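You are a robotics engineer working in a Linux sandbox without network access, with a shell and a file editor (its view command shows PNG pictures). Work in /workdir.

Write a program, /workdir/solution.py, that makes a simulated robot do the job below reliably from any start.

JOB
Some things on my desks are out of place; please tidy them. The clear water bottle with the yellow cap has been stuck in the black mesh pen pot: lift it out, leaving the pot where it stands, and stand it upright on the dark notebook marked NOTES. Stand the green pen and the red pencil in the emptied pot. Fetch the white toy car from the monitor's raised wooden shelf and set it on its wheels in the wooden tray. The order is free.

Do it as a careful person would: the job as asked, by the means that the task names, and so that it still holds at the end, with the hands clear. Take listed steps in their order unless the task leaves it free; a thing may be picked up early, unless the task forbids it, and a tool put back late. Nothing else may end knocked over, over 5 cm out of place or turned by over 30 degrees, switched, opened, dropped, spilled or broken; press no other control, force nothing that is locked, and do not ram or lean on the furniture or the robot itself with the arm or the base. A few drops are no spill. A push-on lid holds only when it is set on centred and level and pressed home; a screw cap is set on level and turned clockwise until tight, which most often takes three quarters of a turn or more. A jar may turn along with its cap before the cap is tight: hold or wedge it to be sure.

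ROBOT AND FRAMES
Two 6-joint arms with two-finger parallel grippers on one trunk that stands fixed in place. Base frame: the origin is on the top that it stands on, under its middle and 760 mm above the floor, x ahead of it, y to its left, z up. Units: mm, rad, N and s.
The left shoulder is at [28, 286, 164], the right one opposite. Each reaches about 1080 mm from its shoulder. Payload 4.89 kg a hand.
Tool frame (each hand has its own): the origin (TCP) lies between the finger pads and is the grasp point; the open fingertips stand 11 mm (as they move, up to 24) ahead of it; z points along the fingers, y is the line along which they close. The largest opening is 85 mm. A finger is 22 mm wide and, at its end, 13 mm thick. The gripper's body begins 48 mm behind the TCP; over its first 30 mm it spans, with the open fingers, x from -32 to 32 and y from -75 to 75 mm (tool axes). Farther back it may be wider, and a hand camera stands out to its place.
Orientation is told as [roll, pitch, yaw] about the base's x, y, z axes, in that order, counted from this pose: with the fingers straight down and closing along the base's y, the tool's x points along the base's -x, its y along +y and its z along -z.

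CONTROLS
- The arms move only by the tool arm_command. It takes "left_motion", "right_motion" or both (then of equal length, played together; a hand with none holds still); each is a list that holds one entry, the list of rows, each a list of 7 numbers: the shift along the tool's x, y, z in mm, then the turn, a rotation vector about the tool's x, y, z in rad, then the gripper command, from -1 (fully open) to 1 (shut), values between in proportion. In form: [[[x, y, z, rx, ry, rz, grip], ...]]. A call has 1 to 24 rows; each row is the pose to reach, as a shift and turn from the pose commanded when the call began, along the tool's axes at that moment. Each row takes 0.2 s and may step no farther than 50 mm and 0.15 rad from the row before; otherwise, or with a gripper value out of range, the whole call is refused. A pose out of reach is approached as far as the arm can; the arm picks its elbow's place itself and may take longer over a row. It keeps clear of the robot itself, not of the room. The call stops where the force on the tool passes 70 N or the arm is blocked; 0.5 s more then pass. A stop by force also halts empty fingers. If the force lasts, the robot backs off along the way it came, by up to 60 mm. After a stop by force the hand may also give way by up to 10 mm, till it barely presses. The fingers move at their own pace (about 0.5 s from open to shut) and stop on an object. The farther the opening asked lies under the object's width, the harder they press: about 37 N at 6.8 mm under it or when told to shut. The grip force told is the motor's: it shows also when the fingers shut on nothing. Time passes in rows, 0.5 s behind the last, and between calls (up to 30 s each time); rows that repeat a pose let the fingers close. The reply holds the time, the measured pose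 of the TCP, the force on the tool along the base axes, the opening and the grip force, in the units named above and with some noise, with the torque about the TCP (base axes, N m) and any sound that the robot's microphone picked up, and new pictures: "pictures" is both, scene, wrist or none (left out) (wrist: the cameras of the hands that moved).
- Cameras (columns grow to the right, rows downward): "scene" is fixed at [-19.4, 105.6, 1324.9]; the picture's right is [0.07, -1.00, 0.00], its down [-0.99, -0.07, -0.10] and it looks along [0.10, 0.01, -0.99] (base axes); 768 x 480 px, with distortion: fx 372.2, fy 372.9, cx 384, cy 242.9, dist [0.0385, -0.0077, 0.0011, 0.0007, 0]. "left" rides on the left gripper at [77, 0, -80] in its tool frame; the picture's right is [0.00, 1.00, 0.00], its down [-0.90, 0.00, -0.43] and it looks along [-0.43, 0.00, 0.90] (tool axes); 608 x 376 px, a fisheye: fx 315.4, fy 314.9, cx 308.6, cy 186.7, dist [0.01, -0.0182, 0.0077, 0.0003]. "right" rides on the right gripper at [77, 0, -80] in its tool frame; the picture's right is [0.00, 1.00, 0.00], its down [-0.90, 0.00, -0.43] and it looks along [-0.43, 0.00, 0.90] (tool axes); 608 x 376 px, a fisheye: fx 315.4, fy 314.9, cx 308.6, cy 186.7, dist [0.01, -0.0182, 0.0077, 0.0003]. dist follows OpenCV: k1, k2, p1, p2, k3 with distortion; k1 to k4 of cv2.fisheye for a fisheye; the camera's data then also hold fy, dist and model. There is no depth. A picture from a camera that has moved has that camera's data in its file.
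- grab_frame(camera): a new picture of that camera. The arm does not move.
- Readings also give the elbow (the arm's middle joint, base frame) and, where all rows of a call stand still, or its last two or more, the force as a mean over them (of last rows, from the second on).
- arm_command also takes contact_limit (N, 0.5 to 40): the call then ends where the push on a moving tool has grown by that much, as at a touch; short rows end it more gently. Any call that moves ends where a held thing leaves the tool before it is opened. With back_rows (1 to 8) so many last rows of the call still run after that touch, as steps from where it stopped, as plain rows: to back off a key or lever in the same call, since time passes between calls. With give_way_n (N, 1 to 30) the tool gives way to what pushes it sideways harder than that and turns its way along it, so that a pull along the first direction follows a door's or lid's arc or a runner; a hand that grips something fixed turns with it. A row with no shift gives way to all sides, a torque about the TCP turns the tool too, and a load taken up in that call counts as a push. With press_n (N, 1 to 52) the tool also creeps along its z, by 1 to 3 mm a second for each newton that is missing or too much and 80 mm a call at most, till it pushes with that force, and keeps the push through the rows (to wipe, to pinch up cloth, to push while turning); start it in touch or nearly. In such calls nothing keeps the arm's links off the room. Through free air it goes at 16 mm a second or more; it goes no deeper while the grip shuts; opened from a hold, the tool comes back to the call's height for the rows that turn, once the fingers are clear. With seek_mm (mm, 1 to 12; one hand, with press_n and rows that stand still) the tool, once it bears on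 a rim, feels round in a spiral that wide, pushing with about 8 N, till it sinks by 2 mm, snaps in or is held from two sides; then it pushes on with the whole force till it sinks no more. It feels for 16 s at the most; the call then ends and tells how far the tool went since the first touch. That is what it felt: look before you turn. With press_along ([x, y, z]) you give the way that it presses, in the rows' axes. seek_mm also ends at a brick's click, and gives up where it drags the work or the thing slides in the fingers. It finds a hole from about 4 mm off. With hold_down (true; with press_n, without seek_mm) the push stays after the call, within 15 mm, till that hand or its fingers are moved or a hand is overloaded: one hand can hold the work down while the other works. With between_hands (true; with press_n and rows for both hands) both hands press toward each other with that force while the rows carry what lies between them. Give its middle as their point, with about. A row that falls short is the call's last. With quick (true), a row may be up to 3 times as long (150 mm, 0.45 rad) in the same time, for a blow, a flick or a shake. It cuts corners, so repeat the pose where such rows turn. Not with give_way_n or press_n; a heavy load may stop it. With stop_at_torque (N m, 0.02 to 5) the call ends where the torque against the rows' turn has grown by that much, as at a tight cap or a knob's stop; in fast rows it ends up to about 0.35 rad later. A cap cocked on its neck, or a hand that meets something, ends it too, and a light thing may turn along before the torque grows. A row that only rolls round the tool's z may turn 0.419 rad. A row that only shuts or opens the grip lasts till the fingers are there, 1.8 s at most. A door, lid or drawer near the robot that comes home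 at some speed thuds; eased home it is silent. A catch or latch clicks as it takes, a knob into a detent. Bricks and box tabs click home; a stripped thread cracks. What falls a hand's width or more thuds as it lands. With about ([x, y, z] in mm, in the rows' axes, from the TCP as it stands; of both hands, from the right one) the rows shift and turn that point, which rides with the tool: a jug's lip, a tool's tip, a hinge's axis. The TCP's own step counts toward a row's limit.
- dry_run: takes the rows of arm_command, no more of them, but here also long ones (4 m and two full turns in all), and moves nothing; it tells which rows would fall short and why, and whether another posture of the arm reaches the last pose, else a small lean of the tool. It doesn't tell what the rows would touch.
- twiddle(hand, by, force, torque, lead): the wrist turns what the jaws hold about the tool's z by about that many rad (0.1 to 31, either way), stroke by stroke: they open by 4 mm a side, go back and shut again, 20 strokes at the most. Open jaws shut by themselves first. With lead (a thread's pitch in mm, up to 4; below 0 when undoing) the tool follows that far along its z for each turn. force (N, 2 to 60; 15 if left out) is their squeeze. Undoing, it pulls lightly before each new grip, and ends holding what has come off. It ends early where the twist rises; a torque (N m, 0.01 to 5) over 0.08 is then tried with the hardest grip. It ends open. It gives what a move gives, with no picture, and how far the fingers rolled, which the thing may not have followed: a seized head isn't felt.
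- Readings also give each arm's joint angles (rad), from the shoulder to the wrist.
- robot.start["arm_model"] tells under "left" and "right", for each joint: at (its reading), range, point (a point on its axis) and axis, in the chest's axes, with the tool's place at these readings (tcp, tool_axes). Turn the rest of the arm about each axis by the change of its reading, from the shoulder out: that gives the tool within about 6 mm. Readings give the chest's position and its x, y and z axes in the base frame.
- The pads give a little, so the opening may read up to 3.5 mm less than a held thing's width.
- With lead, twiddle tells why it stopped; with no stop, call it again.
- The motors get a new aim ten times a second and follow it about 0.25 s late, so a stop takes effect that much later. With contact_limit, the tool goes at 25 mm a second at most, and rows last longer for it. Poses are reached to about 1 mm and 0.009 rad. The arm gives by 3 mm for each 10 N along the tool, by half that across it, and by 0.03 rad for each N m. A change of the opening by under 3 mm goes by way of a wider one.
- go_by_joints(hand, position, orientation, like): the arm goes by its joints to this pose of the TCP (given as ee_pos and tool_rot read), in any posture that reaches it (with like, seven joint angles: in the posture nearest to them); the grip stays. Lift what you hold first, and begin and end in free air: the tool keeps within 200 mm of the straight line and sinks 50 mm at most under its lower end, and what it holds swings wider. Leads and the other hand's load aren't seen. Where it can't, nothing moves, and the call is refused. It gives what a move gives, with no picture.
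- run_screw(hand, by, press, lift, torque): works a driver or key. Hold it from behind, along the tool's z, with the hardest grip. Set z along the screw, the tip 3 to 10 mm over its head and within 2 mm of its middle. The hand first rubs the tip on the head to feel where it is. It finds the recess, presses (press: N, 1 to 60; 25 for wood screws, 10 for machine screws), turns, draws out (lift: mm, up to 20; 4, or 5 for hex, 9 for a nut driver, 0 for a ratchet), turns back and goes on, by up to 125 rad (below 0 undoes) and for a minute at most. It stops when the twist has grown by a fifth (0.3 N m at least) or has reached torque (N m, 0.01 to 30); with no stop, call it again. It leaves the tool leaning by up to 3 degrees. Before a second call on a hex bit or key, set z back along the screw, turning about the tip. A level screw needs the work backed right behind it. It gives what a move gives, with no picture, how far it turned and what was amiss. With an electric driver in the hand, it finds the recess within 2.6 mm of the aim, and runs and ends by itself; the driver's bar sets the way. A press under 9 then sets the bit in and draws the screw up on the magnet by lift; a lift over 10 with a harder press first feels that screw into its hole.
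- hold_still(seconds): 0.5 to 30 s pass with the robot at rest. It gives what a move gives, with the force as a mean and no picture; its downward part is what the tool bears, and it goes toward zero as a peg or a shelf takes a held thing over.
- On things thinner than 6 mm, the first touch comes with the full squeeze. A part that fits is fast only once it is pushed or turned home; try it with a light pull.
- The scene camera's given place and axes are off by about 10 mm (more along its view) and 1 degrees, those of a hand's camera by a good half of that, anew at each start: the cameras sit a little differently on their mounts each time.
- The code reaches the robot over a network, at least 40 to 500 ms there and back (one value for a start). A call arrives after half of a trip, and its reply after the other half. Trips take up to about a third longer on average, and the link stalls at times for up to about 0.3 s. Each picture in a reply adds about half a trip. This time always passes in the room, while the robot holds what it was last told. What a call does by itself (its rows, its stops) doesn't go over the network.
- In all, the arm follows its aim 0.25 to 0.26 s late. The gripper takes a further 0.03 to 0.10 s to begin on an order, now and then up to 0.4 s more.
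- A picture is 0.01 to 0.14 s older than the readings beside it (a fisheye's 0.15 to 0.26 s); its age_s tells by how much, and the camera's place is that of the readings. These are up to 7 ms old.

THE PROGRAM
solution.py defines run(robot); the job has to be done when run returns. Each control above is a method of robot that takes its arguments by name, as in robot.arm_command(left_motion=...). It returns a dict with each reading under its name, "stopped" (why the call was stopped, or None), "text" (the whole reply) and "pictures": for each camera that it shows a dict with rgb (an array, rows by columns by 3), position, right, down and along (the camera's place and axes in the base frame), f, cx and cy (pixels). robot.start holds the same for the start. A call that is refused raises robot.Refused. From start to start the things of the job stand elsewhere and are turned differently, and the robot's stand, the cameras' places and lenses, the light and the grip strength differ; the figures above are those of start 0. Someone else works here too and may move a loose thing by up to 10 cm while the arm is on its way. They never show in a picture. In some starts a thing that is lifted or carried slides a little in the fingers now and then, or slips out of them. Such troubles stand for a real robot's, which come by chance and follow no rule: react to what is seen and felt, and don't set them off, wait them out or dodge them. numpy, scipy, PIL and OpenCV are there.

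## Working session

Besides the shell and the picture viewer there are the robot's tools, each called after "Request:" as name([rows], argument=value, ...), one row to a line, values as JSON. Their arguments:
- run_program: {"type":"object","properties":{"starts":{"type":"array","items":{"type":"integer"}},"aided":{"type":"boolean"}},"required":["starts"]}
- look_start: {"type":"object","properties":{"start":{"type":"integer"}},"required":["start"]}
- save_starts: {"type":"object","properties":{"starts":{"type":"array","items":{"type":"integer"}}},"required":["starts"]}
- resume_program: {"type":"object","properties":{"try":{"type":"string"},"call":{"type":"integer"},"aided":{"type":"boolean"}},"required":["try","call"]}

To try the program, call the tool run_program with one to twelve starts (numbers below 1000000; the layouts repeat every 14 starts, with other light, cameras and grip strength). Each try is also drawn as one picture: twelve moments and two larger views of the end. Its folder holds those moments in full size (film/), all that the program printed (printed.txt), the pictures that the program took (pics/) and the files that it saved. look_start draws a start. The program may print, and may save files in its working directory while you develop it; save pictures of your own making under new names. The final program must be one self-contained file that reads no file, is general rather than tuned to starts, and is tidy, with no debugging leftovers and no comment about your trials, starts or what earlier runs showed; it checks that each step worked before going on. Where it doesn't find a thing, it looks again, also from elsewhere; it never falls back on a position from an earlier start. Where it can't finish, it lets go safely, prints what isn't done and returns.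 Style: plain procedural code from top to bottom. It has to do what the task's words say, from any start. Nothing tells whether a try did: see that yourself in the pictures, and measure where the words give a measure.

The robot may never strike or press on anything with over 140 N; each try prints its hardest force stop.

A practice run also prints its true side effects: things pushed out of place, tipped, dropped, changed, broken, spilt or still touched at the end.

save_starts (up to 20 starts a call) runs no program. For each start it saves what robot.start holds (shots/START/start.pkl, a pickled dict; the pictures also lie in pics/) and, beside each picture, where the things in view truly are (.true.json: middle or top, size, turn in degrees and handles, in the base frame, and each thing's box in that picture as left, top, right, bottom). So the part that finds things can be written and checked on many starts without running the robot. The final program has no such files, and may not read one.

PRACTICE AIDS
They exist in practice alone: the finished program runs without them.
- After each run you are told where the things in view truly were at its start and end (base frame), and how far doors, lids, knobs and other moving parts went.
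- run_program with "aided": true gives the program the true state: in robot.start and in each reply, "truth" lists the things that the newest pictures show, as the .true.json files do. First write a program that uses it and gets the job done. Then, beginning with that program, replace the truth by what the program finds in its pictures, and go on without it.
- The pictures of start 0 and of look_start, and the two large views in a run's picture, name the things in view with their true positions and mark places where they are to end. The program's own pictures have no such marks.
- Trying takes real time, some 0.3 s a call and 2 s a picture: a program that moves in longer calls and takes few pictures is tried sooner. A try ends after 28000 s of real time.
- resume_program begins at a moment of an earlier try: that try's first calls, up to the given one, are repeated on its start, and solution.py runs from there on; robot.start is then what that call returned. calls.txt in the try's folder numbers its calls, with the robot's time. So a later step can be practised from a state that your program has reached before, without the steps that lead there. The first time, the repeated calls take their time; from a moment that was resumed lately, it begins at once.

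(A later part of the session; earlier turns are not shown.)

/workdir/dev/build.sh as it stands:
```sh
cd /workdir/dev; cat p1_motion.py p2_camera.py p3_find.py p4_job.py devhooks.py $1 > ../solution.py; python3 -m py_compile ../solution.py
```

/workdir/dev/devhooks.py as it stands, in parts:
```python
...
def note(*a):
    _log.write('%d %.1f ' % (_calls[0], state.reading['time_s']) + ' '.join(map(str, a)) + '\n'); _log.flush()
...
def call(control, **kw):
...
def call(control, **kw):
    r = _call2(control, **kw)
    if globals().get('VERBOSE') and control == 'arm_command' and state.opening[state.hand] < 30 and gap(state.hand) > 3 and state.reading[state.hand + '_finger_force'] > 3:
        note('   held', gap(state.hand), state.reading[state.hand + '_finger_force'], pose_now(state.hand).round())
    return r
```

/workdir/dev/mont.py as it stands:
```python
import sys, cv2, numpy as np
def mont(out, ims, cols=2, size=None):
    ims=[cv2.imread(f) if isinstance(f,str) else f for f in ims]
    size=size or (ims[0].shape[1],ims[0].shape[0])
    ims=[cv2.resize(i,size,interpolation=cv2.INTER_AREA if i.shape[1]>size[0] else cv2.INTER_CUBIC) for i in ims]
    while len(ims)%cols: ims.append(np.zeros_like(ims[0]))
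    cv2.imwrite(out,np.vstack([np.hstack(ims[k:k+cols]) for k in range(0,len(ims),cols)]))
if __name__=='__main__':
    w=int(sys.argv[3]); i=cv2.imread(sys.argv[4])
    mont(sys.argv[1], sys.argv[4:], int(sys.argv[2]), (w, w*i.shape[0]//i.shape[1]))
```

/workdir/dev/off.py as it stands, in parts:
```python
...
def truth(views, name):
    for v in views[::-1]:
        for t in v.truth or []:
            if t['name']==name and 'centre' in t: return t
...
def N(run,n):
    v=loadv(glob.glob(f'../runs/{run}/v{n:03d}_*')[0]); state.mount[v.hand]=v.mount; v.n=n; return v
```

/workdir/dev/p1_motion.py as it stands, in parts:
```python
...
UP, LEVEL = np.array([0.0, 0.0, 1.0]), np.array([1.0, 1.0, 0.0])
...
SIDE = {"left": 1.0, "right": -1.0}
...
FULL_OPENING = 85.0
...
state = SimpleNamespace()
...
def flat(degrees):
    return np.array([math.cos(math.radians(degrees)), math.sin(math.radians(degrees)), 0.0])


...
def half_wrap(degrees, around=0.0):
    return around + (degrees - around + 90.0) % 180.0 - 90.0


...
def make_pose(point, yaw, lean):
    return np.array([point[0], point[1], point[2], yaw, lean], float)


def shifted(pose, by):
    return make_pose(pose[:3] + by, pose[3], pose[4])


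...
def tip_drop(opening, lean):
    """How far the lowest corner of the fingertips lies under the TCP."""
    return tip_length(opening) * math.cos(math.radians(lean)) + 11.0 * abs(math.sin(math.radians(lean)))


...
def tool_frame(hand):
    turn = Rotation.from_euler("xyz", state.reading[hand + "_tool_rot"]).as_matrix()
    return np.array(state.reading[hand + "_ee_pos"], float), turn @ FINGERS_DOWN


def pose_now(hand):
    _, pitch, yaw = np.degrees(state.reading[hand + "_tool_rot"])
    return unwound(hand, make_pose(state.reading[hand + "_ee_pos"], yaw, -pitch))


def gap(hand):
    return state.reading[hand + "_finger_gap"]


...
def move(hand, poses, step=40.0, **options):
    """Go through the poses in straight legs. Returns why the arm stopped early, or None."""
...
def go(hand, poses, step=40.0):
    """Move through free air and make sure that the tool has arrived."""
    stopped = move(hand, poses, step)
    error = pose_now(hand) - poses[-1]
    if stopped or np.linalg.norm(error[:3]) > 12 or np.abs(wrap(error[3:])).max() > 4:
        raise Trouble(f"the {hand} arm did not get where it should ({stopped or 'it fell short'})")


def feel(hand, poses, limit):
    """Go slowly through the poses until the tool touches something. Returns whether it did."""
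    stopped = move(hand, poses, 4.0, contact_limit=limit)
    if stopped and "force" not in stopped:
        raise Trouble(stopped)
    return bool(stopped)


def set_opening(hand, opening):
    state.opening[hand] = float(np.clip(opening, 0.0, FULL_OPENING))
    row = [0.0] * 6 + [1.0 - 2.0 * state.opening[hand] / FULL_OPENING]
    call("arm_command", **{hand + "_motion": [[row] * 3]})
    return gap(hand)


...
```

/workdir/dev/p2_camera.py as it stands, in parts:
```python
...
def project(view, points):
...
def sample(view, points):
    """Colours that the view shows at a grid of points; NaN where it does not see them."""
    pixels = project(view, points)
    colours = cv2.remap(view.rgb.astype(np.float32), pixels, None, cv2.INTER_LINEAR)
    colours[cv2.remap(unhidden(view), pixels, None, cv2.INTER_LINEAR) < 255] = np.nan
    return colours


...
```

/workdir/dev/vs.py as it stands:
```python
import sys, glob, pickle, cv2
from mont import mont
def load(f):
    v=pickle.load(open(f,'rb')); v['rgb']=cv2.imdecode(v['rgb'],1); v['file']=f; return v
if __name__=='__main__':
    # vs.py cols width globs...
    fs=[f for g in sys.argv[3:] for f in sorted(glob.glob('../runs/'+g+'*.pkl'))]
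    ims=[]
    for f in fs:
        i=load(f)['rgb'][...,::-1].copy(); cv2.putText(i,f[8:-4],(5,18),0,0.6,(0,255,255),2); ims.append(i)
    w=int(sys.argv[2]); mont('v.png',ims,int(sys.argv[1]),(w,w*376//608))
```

```bash
cd /workdir/dev; cut -c1-170 ../runs/027_start44/log.txt | grep -v "find_pot\|find pot\|find tray\|refind?\|None" | tail -n +6 | head -70; python3 vs.py 4 456 '027_start44/v03[5-9]' '027_start44/v04[0-6]'
```

```text
77 315.1 find car 23-24 [524.6  62.2  13.2] err [-0.4 -0.8 -4.8] yaw 2 (-178.0) up True (tilt 0) 
78 315.1 reach_from_above [ 521.   62.   28. -178.  -10.] 55.0 False 14
79 317.6 set_opening 55.0 55.1 [514.2  -3.5 322.2 -25.   -9.8]
86 328.0 find car 23-26 [524.7  61.6   9.9] err [-0.3 -1.4 -8.1] yaw 2 (-178.0) up True (tilt 0) 
86 328.0 refind car 26 [522.8  61.5   9.9] err [-2.2 -1.5 -8.1]
87 333.9 stop stopped in row 19 (left hand): the force on the tool changed by as muc [518.3, 60.3, 27.4] [-0.2, -0.9, 0.9]
89 336.1    held 26.7 41.2 [ 519.   60.   33. -178.  -10.]
89 336.1 set_opening 0 26.7 [ 519.    60.4   32.7 -178.2   -9.8]
90 337.1    held 26.7 42.1 [ 518.   60.   37. -178.  -10.]
91 338.5    held 26.7 42.1 [ 518.   61.  116. -178.  -10.]
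92 338.5 dry left hand would fall short: row 4 (row 4: the arm would meet the other arm; short by 38.0 mm and 0.0 rad; another posture of the arm reaches the last pose)
93 338.5 free_spot [ 210. -120.   20. -135.   35.]
94 348.6 SOUND thud
95 349.3 stop stopped in row 1 (left hand): the held thing left the tool; the comman [227.6, -113.5, 178.1] [0.2, 0.6, 0.4]
95 349.3 !! car into the tray: the left arm did not get where it should (stopped in row 1 (left hand): the held thing left the tool; the commanded pose is now the measure
96 350.7 set_opening 25.1 24.7 [ 227.7 -113.5  177.8  -51.8   -9.9]
109 363.9 find car 27-30 [255.2 -94.6  14.2] err [-2.8 -0.6  2.2] yaw 115 (-65.0) up True (tilt 0) 
124 382.2 find car 33-35 [394.7 199.1  13.3] err [136.7 293.1   1.3] yaw 80 (-65.0) up False (tilt 0) 
125 382.2 reach_from_above [ 394.  195.   22. -100.  -10.] 55.0 False 21
126 384.4 set_opening 55.0 54.7 [230.6 -61.3 319.1 -54.8  -9.9]
132 391.6 find car 33-37 [394.7 199.1  13.3] err [136.7 293.1   1.3] yaw 80 (-65.0) up False (tilt 0) 
132 391.6 !! car into the tray: the car is not where it was
140 403.3 find car 38-39 [256.1 -94.4  10.7] err [-1.9 -0.4 -1.3] yaw 116 (-65.0) up True (tilt 0) 
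158 422.8 find car 42-45 [256.8 -93.6   5.2] err [-1.2  0.4 -6.8] yaw 114 (-65.0) up True (tilt 0) 
159 422.8 reach_from_above [ 253.  -95.   15. -156.  -50.] 85.0 True 65
160 425.3 set_opening 85.0 84.8 [ 311.8 -176.4  319.4  -54.8  -10.1]
166 433.9 find car 42-47 [256.9 -93.8   6.6] err [-1.1  0.2 -5.4] yaw 114 (-65.0) up True (tilt 0) 
166 433.9 refind car 47 [256.3 -91.2   6.6] err [-1.7  2.8 -5.4]
167 439.4 stop stopped in row 19 (left hand): the force on the tool changed by as muc [253.3, -94.8, 15.4] [0.2, 0.3, 2.4]
169 441.5    held 73.8 41.7 [ 253.  -94.   20. -156.  -50.]
169 441.5 set_opening 0 73.8 [ 252.9  -93.9   20.4 -156.1  -49.9]
170 442.4    held 73.8 41.4 [ 253.  -95.   25. -156.  -50.]
171 443.8    held 73.8 41.6 [ 253.  -94.  100. -156.  -50.]
172 443.8 dry left hand would fall short: row 3 (row 3: the arm would meet the other arm; short by 52.0 mm and 0.0 rad; another posture of the arm reaches the last pose)
173 443.8 free_spot [ 210. -120.   20. -135.   35.]
174 452.8    held 73.8 41.4 [ 210. -121.  128. -135.   35.]
175 453.9    held 73.8 41.1 [ 209. -121.   82. -135.   35.]
176 457.9 stop stopped in row 17 (left hand): the force on the tool changed by as muc [211.7, -119.7, 22.0] [-0.1, 0.2, 1.1]
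176 457.9    held 73.8 42.0 [ 212. -120.   22. -135.   35.]
177 458.7    held 73.8 42.2 [ 211. -119.   24. -135.   35.]
178 460.0 set_opening 101.8 84.8 [ 210.9 -119.2   23.6 -134.8   34.4]
247 580.6 !! the car is nowhere to be seen
322 711.3 !! car into the tray: the car is nowhere to be seen
392 840.4 find car 110-115 [-201.3  615.    10.4] err [-411.3  736.    -1.6] yaw 149 (-46.0) up False (tilt 118) 
465 968.1 !! car into the tray: the car is nowhere to be seen
531 1085.8 !! the car is nowhere to be seen
604 1221.0 !! car into the tray: the car is nowhere to be seen
670 1336.0 !! the car is nowhere to be seen
743 1471.2 !! car into the tray: the car is nowhere to be seen
809 1588.8 !! the car is nowhere to be seen
874 1701.8 !! the car is nowhere to be seen
875 1705.8 !! Not done: car into the tray
```

View /workdir/dev/v.png

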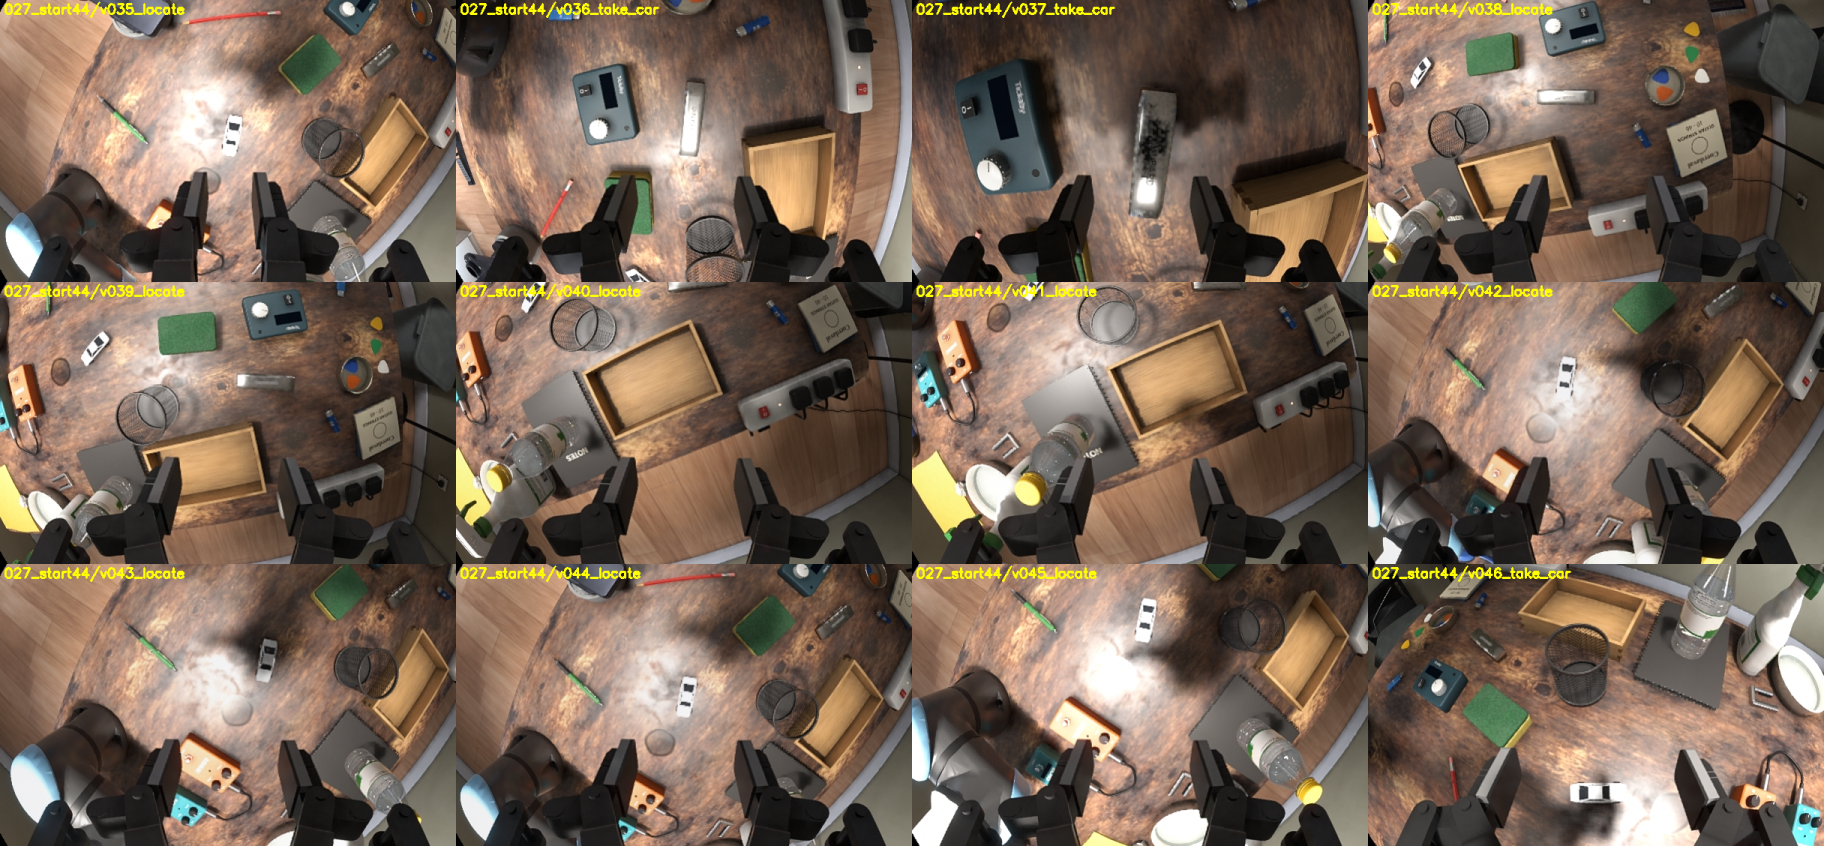

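```bash
cd /workdir/dev; cat > x.py <<'EOF'
def run(robot):
    state.__dict__.update(robot=robot, reading=robot.start, hand="left", opening=dict.fromkeys(SIDE, FULL_OPENING),
                          mount={hand: np.zeros(6) for hand in SIDE}, posts=[], places={}, leaning={}, blocked=[], missed=[], roll_yaw=0.0)
    h = 'left'
    def peek():
        call('grab_frame', camera=h); return TRUTH['toy coupe']
    go(h, [make_pose((520, 60, 200), pose_now(h)[3], -10)])
    for lean, under, extra in ((-10, 30, 1.5), (-42, 30, 1.5), (-10, 3.5, 1.5), (-25, 30, 1.5)):
        set_opening(h, 55)
        t = peek(); c = np.array(t['centre']); yaw = half_wrap(t['yaw'], 0)
        g = make_pose(c * LEVEL + 4 * flat(yaw) + (6 + tip_drop(55, lean)) * UP, yaw, lean)
        go(h, [shifted(g, 100 * UP), shifted(g, 15 * UP)])
        feel(h, [shifted(g, -12 * UP)], 3.0)
        note('touch', pose_now(h).round(1), g.round(1))
        g = shifted(pose_now(h), (tip_drop(27, lean) - tip_drop(55, lean) + extra) * UP); go(h, [g])
        set_opening(h, 27 - under); set_opening(h, 27 - under)
        try:
            go(h, [shifted(g, 12 * UP)], 4.0)
            for i in range(9):
                t = peek(); o, A = tool_frame(h)
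                note(lean, under, 'in hand', ((np.array(t['centre']) - o) @ A).round(1), 'tilt', t['tilt'], 'yaw', t['yaw'], gap(h), state.reading['left_finger_force'])
                go(h, [shifted(g, [0, 25, 12]), shifted(g, [0, -25, 12])] * 3 + [shifted(g, 12 * UP)], 20.0)
        except Trouble as e:
            note('!!', e)
        go(h, [shifted(g, 1 * UP)], 4.0)
        set_opening(h, 55)
        go(h, [shifted(g, 120 * UP)])
EOF
sh build.sh x.py
```

```text
(no output)
```

Request:
resume_program(try="022_start44", call=142, aided=true)

```text
start 44: the program crashed; ended at 273 s after 30 calls; force stops 0; side effects: none; picture: runs/028_start44/film.png
truly, at the start (base frame, mm): water bottle middle [400.0, 0.0, 111.0], turned 0.0 degrees; notebook middle [550.0, -141.0, 7.0], turned -89.0 degrees; pen middle [69.0, -188.0, 5.0], turned 172.0 degrees; pen pot top [400.0, 0.0, 4.0], turned 0.0 degrees; pencil middle [133.0, 77.0, 4.0], turned -138.0 degrees; toy coupe middle [-53.0, 947.0, 167.0], turned 4.0 degrees; wooden tray top [530.0, 60.0, 6.0], turned 90.0 degrees; spray bottle trigger middle [563.0, -270.0, 225.0], turned to -0.0 degrees (shut 0.0, open 20.0); power strip switch middle [652.0, 215.0, 40.0], turned to 12.0 degrees (shut -12.0, open 12.0); spray bottle middle [600.0, -270.0, 135.0], turned 0.0 degrees; lid middle [400.0, 0.0, 214.0], turned 0.0 degrees; aa battery middle [501.0, 314.0, 7.0], turned 20.0 degrees; wooden tray middle [530.0, 60.0, 23.0], turned 90.0 degrees; harmonica middle [400.0, 200.0, 11.0], turned -105.0 degrees; guitar string box middle [541.0, 418.0, 12.0], turned -81.0 degrees; drive gain knob middle [316.0, -298.0, 43.0], turned to 135.0 degrees (shut 0.0, open 270.0)
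truly, at the end (base frame, mm): water bottle middle [544.0, -139.0, 120.0], turned 0.0 degrees; notebook middle [550.0, -141.0, 7.0], turned -89.0 degrees; pen middle [69.0, -188.0, 5.0], turned 172.0 degrees; pen pot top [400.0, 0.0, 4.0], turned 0.0 degrees; pencil middle [133.0, 77.0, 4.0], turned -138.0 degrees; toy coupe middle [536.0, 63.0, 18.0], turned -179.0 degrees; wooden tray top [531.0, 60.0, 6.0], turned 90.0 degrees; wooden tray middle [531.0, 60.0, 23.0], turned 90.0 degrees; toy car front wheel middle [512.0, 63.0, 11.0], turned to 34.2 degrees (shut 0.0, open 360.0); pen pot middle [400.0, 0.0, 49.0], turned 0.0 degrees; power strip switch middle [652.0, 215.0, 40.0], turned to 12.0 degrees (shut -12.0, open 12.0); harmonica middle [400.0, 200.0, 11.0], turned -105.0 degrees; lid middle [544.0, -139.0, 223.0], turned 0.0 degrees; sponge middle [290.0, 90.0, 16.0]; aa battery middle [501.0, 314.0, 7.0], turned 20.0 degrees; tempo dial middle [282.0, 213.0, 35.0], turned to 67.5 degrees (shut 0.0, open 270.0)
truly, parts that move: spray bottle trigger turns from 0 (shut) to 20 (open) degrees: -0 at the start, -0 to -0 on the way, -0 at the end; power strip switch turns from -12 (shut) to 12 (open) degrees: 12 at the start, 12 to 12 on the way, 12 at the end; drive gain knob turns from 0 (shut) to 270 (open) degrees: 135 at the start, 135 to 135 on the way, 135 at the end; tempo dial turns from 0 (shut) to 270 (open) degrees: 67.5 at the start, 67.5 to 67.5 on the way, 67.5 at the end; toy car front wheel turns from 0 (shut) to 360 (open) degrees: -5.1 at the start, -5.1 to 52.5 on the way, 34.2 at the end
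Traceback (most recent call last):
  File "solution.py", line 1397, in run
    go(h, [shifted(g, 120 * UP)])
    ~~^^^^^^^^^^^^^^^^^^^^^^^^^^^
  File "solution.py", line 202, in go
    raise Trouble(f"the {hand} arm did not get where it should ({stopped or 'it fell short'})")
<run_path>.Trouble: the left arm did not get where it should (it fell short)
```

```bash
cd /workdir/dev; cut -c1-170 ../runs/028_start44/log.txt
```

```text
2 219.1 set_opening 55 55.2 [521.9  59.7 200.9 -23.9 -10.1]
5 222.8 stop stopped in row 6 (left hand): the force on the tool changed by as much [528.0, 62.1, 27.4] [-0.2, -0.1, 0.4]
5 222.8 touch [528.   62.1  27.4   2.1  -9.8] [529.   63.1  27.7   2.  -10. ]
7 225.1 set_opening -3 26.5 [528.6  61.6  32.5   2.   -9.8]
8 226.3 set_opening -3 26.5 [528.6  61.6  32.5   2.   -9.8]
10 227.4 -10 30 in hand [ 0.2  0.1 15.4] tilt 1 yaw -178.0 26.5 41.2
12 231.9 -10 30 in hand [-8.8  0.4 27.1] tilt 0 yaw 180.0 19.4 41.5
14 236.3 -10 30 in hand [-8.6  0.4 27.5] tilt 0 yaw 180.0 19.4 42.0
16 240.8 -10 30 in hand [-9.1  0.4 27.1] tilt 0 yaw -180.0 19.4 42.0
18 245.2 -10 30 in hand [-8.  -0.2 27.3] tilt 0 yaw 180.0 19.4 41.7
20 249.7 -10 30 in hand [-9.   0.7 27.1] tilt 0 yaw 180.0 19.4 41.6
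22 254.1 -10 30 in hand [-9.   0.2 27.2] tilt 0 yaw 180.0 19.4 42.1
24 258.5 -10 30 in hand [-8.8 -0.3 27.3] tilt 0 yaw -180.0 19.4 41.6
26 263.0 -10 30 in hand [-8.6 -0.3 27.3] tilt 0 yaw -180.0 19.4 41.9
29 271.4 set_opening 55 55.3 [531.5  62.6  45.4   2.2  -8.9]
```

```bash
cd /workdir/dev; cat > x.py <<'EOF'
def run(robot):
    state.__dict__.update(robot=robot, reading=robot.start, hand="left", opening=dict.fromkeys(SIDE, FULL_OPENING),
                          mount={hand: np.zeros(6) for hand in SIDE}, posts=[], places={}, leaning={}, blocked=[], missed=[], roll_yaw=0.0)
    h = 'left'
    def peek():
        call('grab_frame', camera=h); return TRUTH['toy coupe']
    go(h, [make_pose((520, 60, 200), pose_now(h)[3], -10)])
    for lean, under, extra in ((-42, 30, 1.5), (-10, 30, 1.5), (-10, 3.5, 1.5), (-25, 30, 1.5), (-42, 30, 1.5), (-10, 30, 1.5)):
        set_opening(h, 55)
        t = peek(); c = np.array(t['centre']); yaw = half_wrap(t['yaw'], 0)
        g = make_pose(c * LEVEL + 4 * flat(yaw) + (6 + tip_drop(55, lean)) * UP, yaw, lean)
        go(h, [shifted(g, 100 * UP), shifted(g, 15 * UP)])
        feel(h, [shifted(g, -12 * UP)], 3.0)
        note('touch', pose_now(h).round(1), g.round(1))
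        g = shifted(pose_now(h), (tip_drop(27, lean) - tip_drop(55, lean) + extra) * UP); go(h, [g])
        set_opening(h, 27 - under)
        try:
            go(h, [shifted(g, 12 * UP)], 4.0)
            for i in range(12):
                t = peek(); o, A = tool_frame(h)
                note(lean, under, 'in hand', ((np.array(t['centre']) - o) @ A).round(1), 'tilt', t['tilt'], 'yaw', t['yaw'], gap(h), state.reading['left_finger_force'])
                if gap(h) < 22: break
                go(h, [shifted(g, [0, 25, 12]), shifted(g, [0, -25, 12])] * (1 + i // 4) + [shifted(g, 12 * UP)], 25.0)
        except Trouble as e:
            note('!!', e)
        move(h, [shifted(g, 1 * UP)], 4.0, contact_limit=2.0)
        set_opening(h, 55)
        move(h, [shifted(g, 120 * UP)])
EOF
sh build.sh x.py
```

```text
(no output)
```

Request:
resume_program(try="022_start44", call=142, aided=true)

```text
start 44: the program ran to its end; ended at 420 s after 177 calls; force stops 0; side effects: none; picture: runs/029_start44/film.png
truly, at the start (base frame, mm): water bottle middle [400.0, 0.0, 111.0], turned 0.0 degrees; notebook middle [550.0, -141.0, 7.0], turned -89.0 degrees; pen middle [69.0, -188.0, 5.0], turned 172.0 degrees; pen pot top [400.0, 0.0, 4.0], turned 0.0 degrees; pencil middle [133.0, 77.0, 4.0], turned -138.0 degrees; toy coupe middle [-53.0, 947.0, 167.0], turned 4.0 degrees; wooden tray top [530.0, 60.0, 6.0], turned 90.0 degrees; spray bottle trigger middle [563.0, -270.0, 225.0], turned to -0.0 degrees (shut 0.0, open 20.0); power strip switch middle [652.0, 215.0, 40.0], turned to 12.0 degrees (shut -12.0, open 12.0); spray bottle middle [600.0, -270.0, 135.0], turned 0.0 degrees; lid middle [400.0, 0.0, 214.0], turned 0.0 degrees; aa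 battery middle [501.0, 314.0, 7.0], turned 20.0 degrees; wooden tray middle [530.0, 60.0, 23.0], turned 90.0 degrees; harmonica middle [400.0, 200.0, 11.0], turned -105.0 degrees; guitar string box middle [541.0, 418.0, 12.0], turned -81.0 degrees; drive gain knob middle [316.0, -298.0, 43.0], turned to 135.0 degrees (shut 0.0, open 270.0)
truly, at the end (base frame, mm): water bottle middle [544.0, -139.0, 120.0], turned 0.0 degrees; notebook middle [550.0, -141.0, 7.0], turned -89.0 degrees; pen middle [69.0, -188.0, 5.0], turned 172.0 degrees; pen pot top [400.0, 0.0, 4.0], turned 0.0 degrees; pencil middle [133.0, 77.0, 4.0], turned -138.0 degrees; toy coupe middle [531.0, 64.0, 18.0], turned -178.0 degrees; wooden tray top [530.0, 60.0, 6.0], turned 90.0 degrees; wooden tray middle [530.0, 60.0, 23.0], turned 90.0 degrees; toy car front wheel middle [507.0, 63.0, 11.0], turned to 91.5 degrees (shut 0.0, open 360.0); pen pot middle [400.0, 0.0, 49.0], turned 0.0 degrees; lid middle [544.0, -139.0, 223.0], turned 0.0 degrees; power strip switch middle [652.0, 215.0, 40.0], turned to 12.0 degrees (shut -12.0, open 12.0); harmonica middle [400.0, 200.0, 11.0], turned -105.0 degrees; sponge middle [290.0, 90.0, 16.0]; aa battery middle [501.0, 314.0, 7.0], turned 20.0 degrees; tempo dial middle [282.0, 213.0, 35.0], turned to 67.5 degrees (shut 0.0, open 270.0)
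truly, parts that move: spray bottle trigger turns from 0 (shut) to 20 (open) degrees: -0 at the start, -0 to -0 on the way, -0 at the end; power strip switch turns from -12 (shut) to 12 (open) degrees: 12 at the start, 12 to 12 on the way, 12 at the end; drive gain knob turns from 0 (shut) to 270 (open) degrees: 135 at the start, 135 to 135 on the way, 135 at the end; tempo dial turns from 0 (shut) to 270 (open) degrees: 67.5 at the start, 67.5 to 67.5 on the way, 67.5 at the end; toy car rear wheel turns from 0 (shut) to 360 (open) degrees: -22 at the start, -117.2 to -22 on the way, -114.9 at the end; toy car front wheel turns from 0 (shut) to 360 (open) degrees: -1.3 at the start, -1.7 to 94 on the way, 91.5 at the end
```

```bash
cd /workdir/dev; cut -c1-170 ../runs/029_start44/log.txt | grep -v set_opening
```

```text
5 223.2 stop stopped in row 6 (left hand): the force on the tool changed by as much [529.0, 62.2, 28.0] [0.3, 0.1, 0.3]
5 223.2 touch [529.   62.2  28.    1.9 -42. ] [529.   63.1  28.3   2.  -42. ]
9 226.7 -42 30 in hand [-6.3  0.3 13.3] tilt 1 yaw -178.0 26.9 41.8
11 228.3 -42 30 in hand [-7.2  0.6 13.7] tilt 0 yaw -178.0 26.9 41.9
13 229.7 -42 30 in hand [-7.   0.1 13.5] tilt 1 yaw -177.0 26.9 41.6
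15 231.3 -42 30 in hand [-7.2 -0.3 13. ] tilt 1 yaw -178.0 26.9 41.4
17 232.9 -42 30 in hand [-6.5  0.3 13.5] tilt 1 yaw -178.0 26.9 41.4
19 235.4 -42 30 in hand [-7.   0.3 13.6] tilt 1 yaw -178.0 26.9 41.7
21 237.8 -42 30 in hand [-6.4  0.2 13.1] tilt 1 yaw -177.0 26.9 42.2
23 240.2 -42 30 in hand [-7.1 -0.2 13.5] tilt 1 yaw -178.0 26.9 41.6
25 242.5 -42 30 in hand [-6.3  0.6 13.4] tilt 1 yaw -178.0 26.9 41.7
27 245.5 -42 30 in hand [-6.3  0.6 13.4] tilt 1 yaw -178.0 26.9 41.9
29 248.8 -42 30 in hand [-6.4  0.3 13.3] tilt 1 yaw -178.0 26.9 41.9
31 252.0 -42 30 in hand [-7.3  0.2 13.3] tilt 1 yaw -178.0 26.9 41.5
33 256.9 stop stopped in row 4 (left hand): the force on the tool changed by as much [529.7, 63.0, 32.2] [0.4, 0.9, 0.4]
39 264.7 stop stopped in row 6 (left hand): the force on the tool changed by as much [530.2, 63.8, 27.4] [-1.1, 0.3, -0.3]
39 264.7 touch [530.2  63.8  27.4   3.   -9.9] [530.   63.2  27.7   3.  -10. ]
43 267.9 -10 30 in hand [ 2.  -0.2 15.5] tilt 1 yaw -177.0 27.0 41.3
45 269.4 -10 30 in hand [ 1.4  0.3 14.5] tilt 1 yaw -177.0 27.0 41.0
47 270.8 -10 30 in hand [ 1.1  0.  15.6] tilt 1 yaw -177.0 27.0 41.6
49 272.6 -10 30 in hand [ 1.7 -0.3 15.3] tilt 1 yaw -177.0 27.0 42.1
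51 274.1 -10 30 in hand [ 1.4  0.5 15.1] tilt 1 yaw -177.0 27.0 41.6
53 277.0 -10 30 in hand [-2.3 -0.5 27.8] tilt 1 yaw -174.0 20.2 41.3
54 278.0 stop stopped in row 2 (left hand): the force on the tool changed by as much [530.4, 65.6, 45.0] [0.3, 0.1, 1.2]
60 285.0 stop stopped in row 6 (left hand): the force on the tool changed by as much [532.1, 65.6, 27.5] [-0.7, 0.3, 1.0]
60 285.0 touch [532.1  65.6  27.5   5.  -10.2] [532.   65.3  27.7   5.  -10. ]
64 288.3 -10 3.5 in hand [ 2.   0.1 15.9] tilt 1 yaw -175.0 26.9 10.1
66 289.9 -10 3.5 in hand [ 2.7  0.3 16.3] tilt 1 yaw -175.0 26.9 11.0
68 291.6 -10 3.5 in hand [ 3.   0.5 16. ] tilt 1 yaw -175.0 26.9 10.2
70 293.0 -10 3.5 in hand [ 2.7 -0.4 16.1] tilt 1 yaw -175.0 26.9 10.4
72 294.6 -10 3.5 in hand [ 2.8  0.  16. ] tilt 1 yaw -175.0 26.9 11.2
74 297.1 -10 3.5 in hand [ 2.7 -0.1 16.4] tilt 1 yaw -175.0 26.9 10.2
76 299.3 -10 3.5 in hand [ 2.1 -0.5 15.6] tilt 1 yaw -175.0 26.9 10.4
78 301.7 -10 3.5 in hand [ 2.9 -0.1 15.8] tilt 1 yaw -175.0 26.9 11.2
80 304.2 -10 3.5 in hand [ 2.5 -0.1 15.6] tilt 1 yaw -175.0 26.9 10.4
82 307.4 -10 3.5 in hand [ 2.4  0.3 15. ] tilt 1 yaw -175.0 26.9 10.2
84 310.4 -10 3.5 in hand [ 2.6  0.  15.2] tilt 2 yaw -175.0 26.9 10.3
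86 313.7 -10 3.5 in hand [ 2.1  0.  15.5] tilt 8 yaw -175.0 26.9 10.0
88 318.3 stop stopped in row 3 (left hand): the force on the tool changed by as much [532.6, 66.1, 35.2] [0.2, -0.6, 0.3]
94 325.6 stop stopped in row 6 (left hand): the force on the tool changed by as much [534.4, 63.6, 28.6] [0.4, 0.4, 0.8]
94 325.6 touch [534.4  63.6  28.6   7.1 -25.2] [533.   64.5  28.9   7.  -25. ]
98 329.1 -25 30 in hand [-1.4  0.1 17.4] tilt 1 yaw -173.0 26.7 41.8
100 330.7 -25 30 in hand [-2.1 -0.4 16.8] tilt 1 yaw -173.0 26.7 41.5
102 332.2 -25 30 in hand [-2.  -0.2 16.6] tilt 1 yaw -173.0 26.7 42.1
104 333.6 -25 30 in hand [-1.2  0.1 16.9] tilt 1 yaw -173.0 26.7 42.0
106 335.2 -25 30 in hand [-2.4 -0.4 17.6] tilt 3 yaw -174.0 26.7 41.6
108 337.6 -25 30 in hand [-2.9  0.6 17.7] tilt 3 yaw -173.0 26.7 42.0
110 340.1 -25 30 in hand [-2.5 -0.2 17. ] tilt 2 yaw -174.0 26.7 42.3
112 342.3 -25 30 in hand [-1.8  0.3 17.1] tilt 3 yaw -173.0 26.7 41.4
114 344.5 -25 30 in hand [-1.4  0.2 17.6] tilt 2 yaw -174.0 26.7 41.7
116 347.8 -25 30 in hand [-2.1  0.3 17.5] tilt 3 yaw -173.0 26.7 41.8
118 351.0 -25 30 in hand [-1.7 -0.  18.1] tilt 3 yaw -173.0 26.7 41.9
120 354.2 -25 30 in hand [-2.2 -0.4 17.1] tilt 3 yaw -173.0 26.7 41.5
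128 365.7 stop stopped in row 6 (left hand): the force on the tool changed by as much [532.0, 64.8, 28.1] [0.7, 0.4, 0.9]
128 365.7 touch [532.   64.8  28.1   6.9 -42.2] [532.   63.5  28.3   7.  -42. ]
132 368.9 -42 30 in hand [-6.6 -0.1 14.5] tilt 0 yaw -174.0 26.8 42.4
134 370.6 -42 30 in hand [-6.7  0.  14.9] tilt 1 yaw -173.0 26.8 42.1
136 372.0 -42 30 in hand [-6.5  0.1 14.9] tilt 0 yaw -174.0 26.8 41.8
138 373.6 -42 30 in hand [-6.6  0.3 14.5] tilt 1 yaw -173.0 26.8 42.6
140 375.3 -42 30 in hand [-6.   0.7 14.6] tilt 0 yaw -174.0 26.8 41.5
142 377.5 -42 30 in hand [-5.8  0.3 14.6] tilt 1 yaw -173.0 26.8 41.5
144 380.0 -42 30 in hand [-6.7  0.  14.7] tilt 1 yaw -174.0 26.8 41.1
146 382.4 -42 30 in hand [-6.6  0.  15.1] tilt 2 yaw -174.0 26.8 41.7
148 384.9 -42 30 in hand [-6.5  0.2 14.6] tilt 2 yaw -173.0 26.8 42.3
150 387.9 -42 30 in hand [-6.1 -0.1 14.7] tilt 2 yaw -174.0 26.8 41.7
152 391.1 -42 30 in hand [-6.6  0.4 14.9] tilt 2 yaw -174.0 26.8 42.0
154 394.4 -42 30 in hand [-15.9  -0.2  21.5] tilt 0 yaw 179.0 26.3 0.0
156 398.8 stop stopped in row 2 (left hand): the force on the tool changed by as much [534.3, 66.0, 45.2] [0.0, -0.2, 0.8]
162 406.6 stop stopped in row 6 (left hand): the force on the tool changed by as much [536.6, 63.8, 27.4] [0.3, -0.4, 1.1]
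162 406.6 touch [536.6  63.8  27.4  -1.  -10.1] [536.   64.9  27.7  -1.  -10. ]
166 409.8 -10 30 in hand [ 2.4  0.  15.8] tilt 1 yaw 179.0 26.8 41.6
168 411.3 -10 30 in hand [ 2.3 -0.  15.2] tilt 1 yaw 179.0 26.8 41.9
170 412.7 -10 30 in hand [ 2.4  0.7 16.3] tilt 1 yaw 179.0 26.8 41.6
172 414.4 -10 30 in hand [ 2.7  0.3 15.4] tilt 1 yaw 179.0 26.8 41.8
174 415.9 -10 30 in hand [-2.1 -0.3 27.6] tilt 1 yaw -178.0 20.3 41.6
175 417.0 stop stopped in row 2 (left hand): the force on the tool changed by as much [534.0, 64.1, 45.7] [0.6, 0.1, 0.9]
```

```bash
cd /workdir/dev; cat > crop.py <<'EOF'
from off import *
run=sys.argv[1]; ims=[]
for n in eval(sys.argv[2]):
    v=N(run,n); 
    p=np.array(eval(sys.argv[3]),float) if len(sys.argv)>3 else np.array((truth([v],'toy coupe') or {'centre':[0,0,-999]})['centre'])
    x,y=project(v,p[None])[0].astype(int)
    if not(10<x<598 and 10<y<366): continue
    b=cv2.copyMakeBorder(v.rgb[...,::-1],50,50,50,50,0)[y:y+100,x:x+100]
    b=cv2.resize(b,(260,260),interpolation=cv2.INTER_CUBIC); cv2.putText(b,str(n),(3,15),0,0.5,(0,255,255),1); ims.append(b)
mont('v.png',ims,7,(260,260))
EOF
python3 crop.py 027_start44 'range(48,72)' '[210,-121,12]'
```

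```text
(no output)
```

View /workdir/dev/v.png

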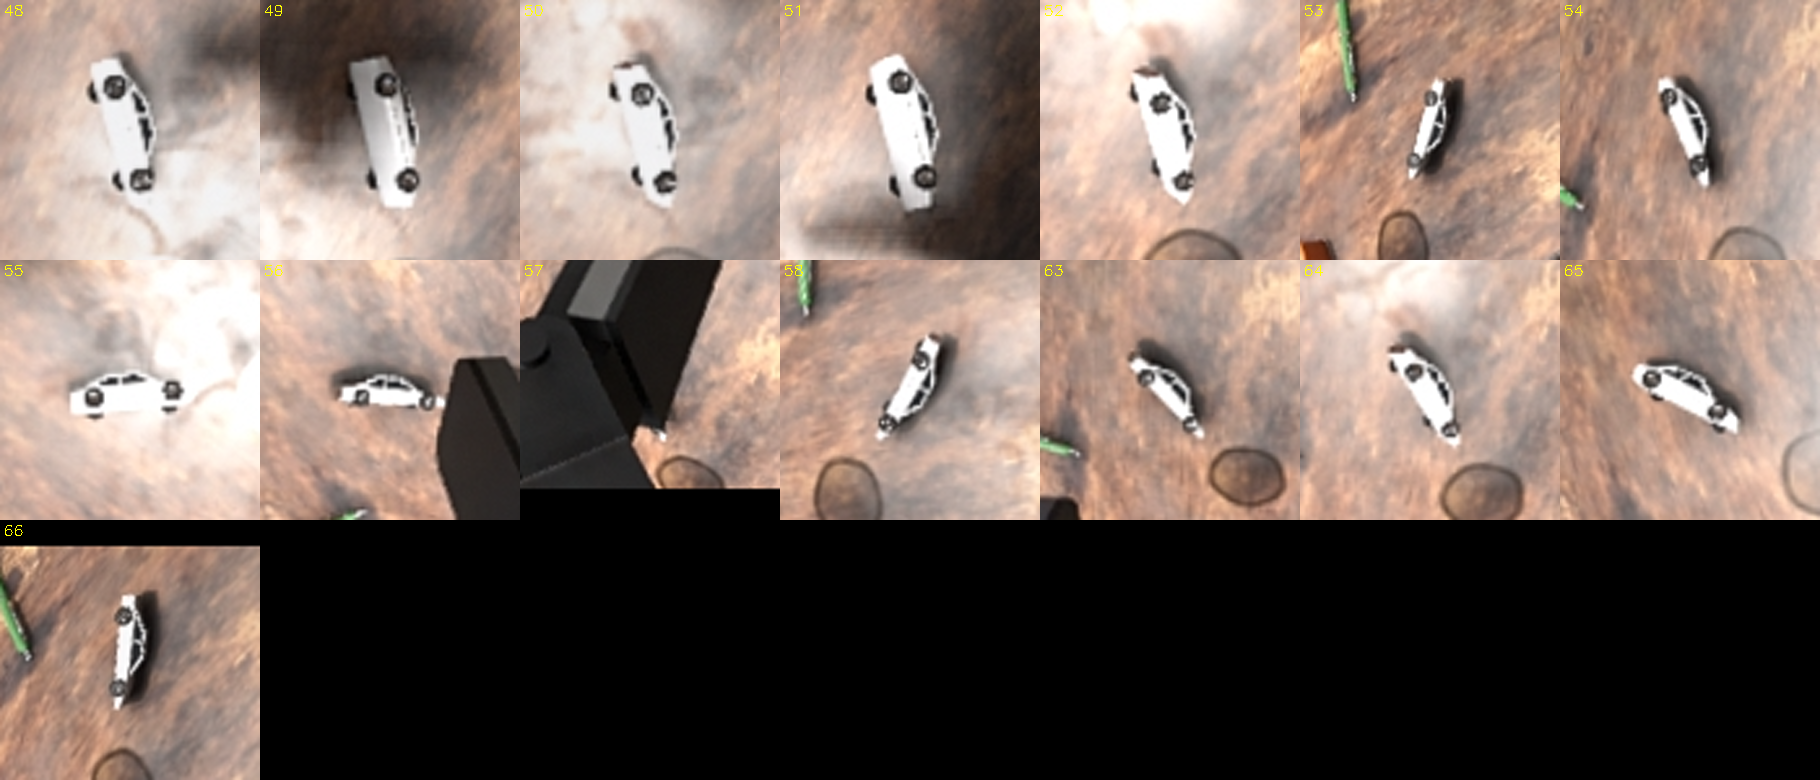

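```bash
cd /workdir/dev; cat > t.py <<'EOF'
from off import *
def axes(yaw,roll):
    return Rotation.from_euler('xz',[roll,yaw],degrees=True).as_matrix()
ims=[]
def rect(run,n,roll,plane,level,c=None,yaw=None):
    v=N(run,n); t=truth([v],'toy coupe'); c=np.array(t['centre']); A=axes(t['yaw'],roll)
    a,b=np.meshgrid(np.arange(-45,45.1,.2),np.arange(22,-22.1,-.2))
    P=np.stack([a,b,0*a+level] if plane=='top' else [a,0*a+level,b],-1)
    im=np.nan_to_num(sample(v,P@A.T+c)).astype(np.uint8)[...,::-1].copy()
    for k in range(-40,41,10): cv2.line(im,(225+5*k,0),(225+5*k,12),(0,0,255)); cv2.line(im,(225+5*k,208),(225+5*k,220),(0,0,255))
    for k in range(-20,21,10): cv2.line(im,(0,110+5*k),(12,110+5*k),(0,0,255))
    cv2.putText(im,f'{run[:3]} {n} {plane}{level} r{roll} t{t["tilt"]}',(15,28),0,.5,(0,255,255)); ims.append(im)
rect('025_start42',26,0,'top',6); rect('025_start42',25,0,'top',6); rect('027_start44',26,0,'top',6); rect('026_start42',62,0,'top',6)
rect('027_start44',47,0,'top',6); rect('026_start42',48,180,'top',-10); rect('026_start42',99,180,'top',-10); rect('026_start42',152,180,'top',-10)
for r in (118,-118):
    for n in (48,51,54,65): rect('027_start44',n,r,'side',13*np.sign(r))
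mont('v.png',ims,4,(451,221))
EOF
python3 t.py
```

```text
(no output)
```

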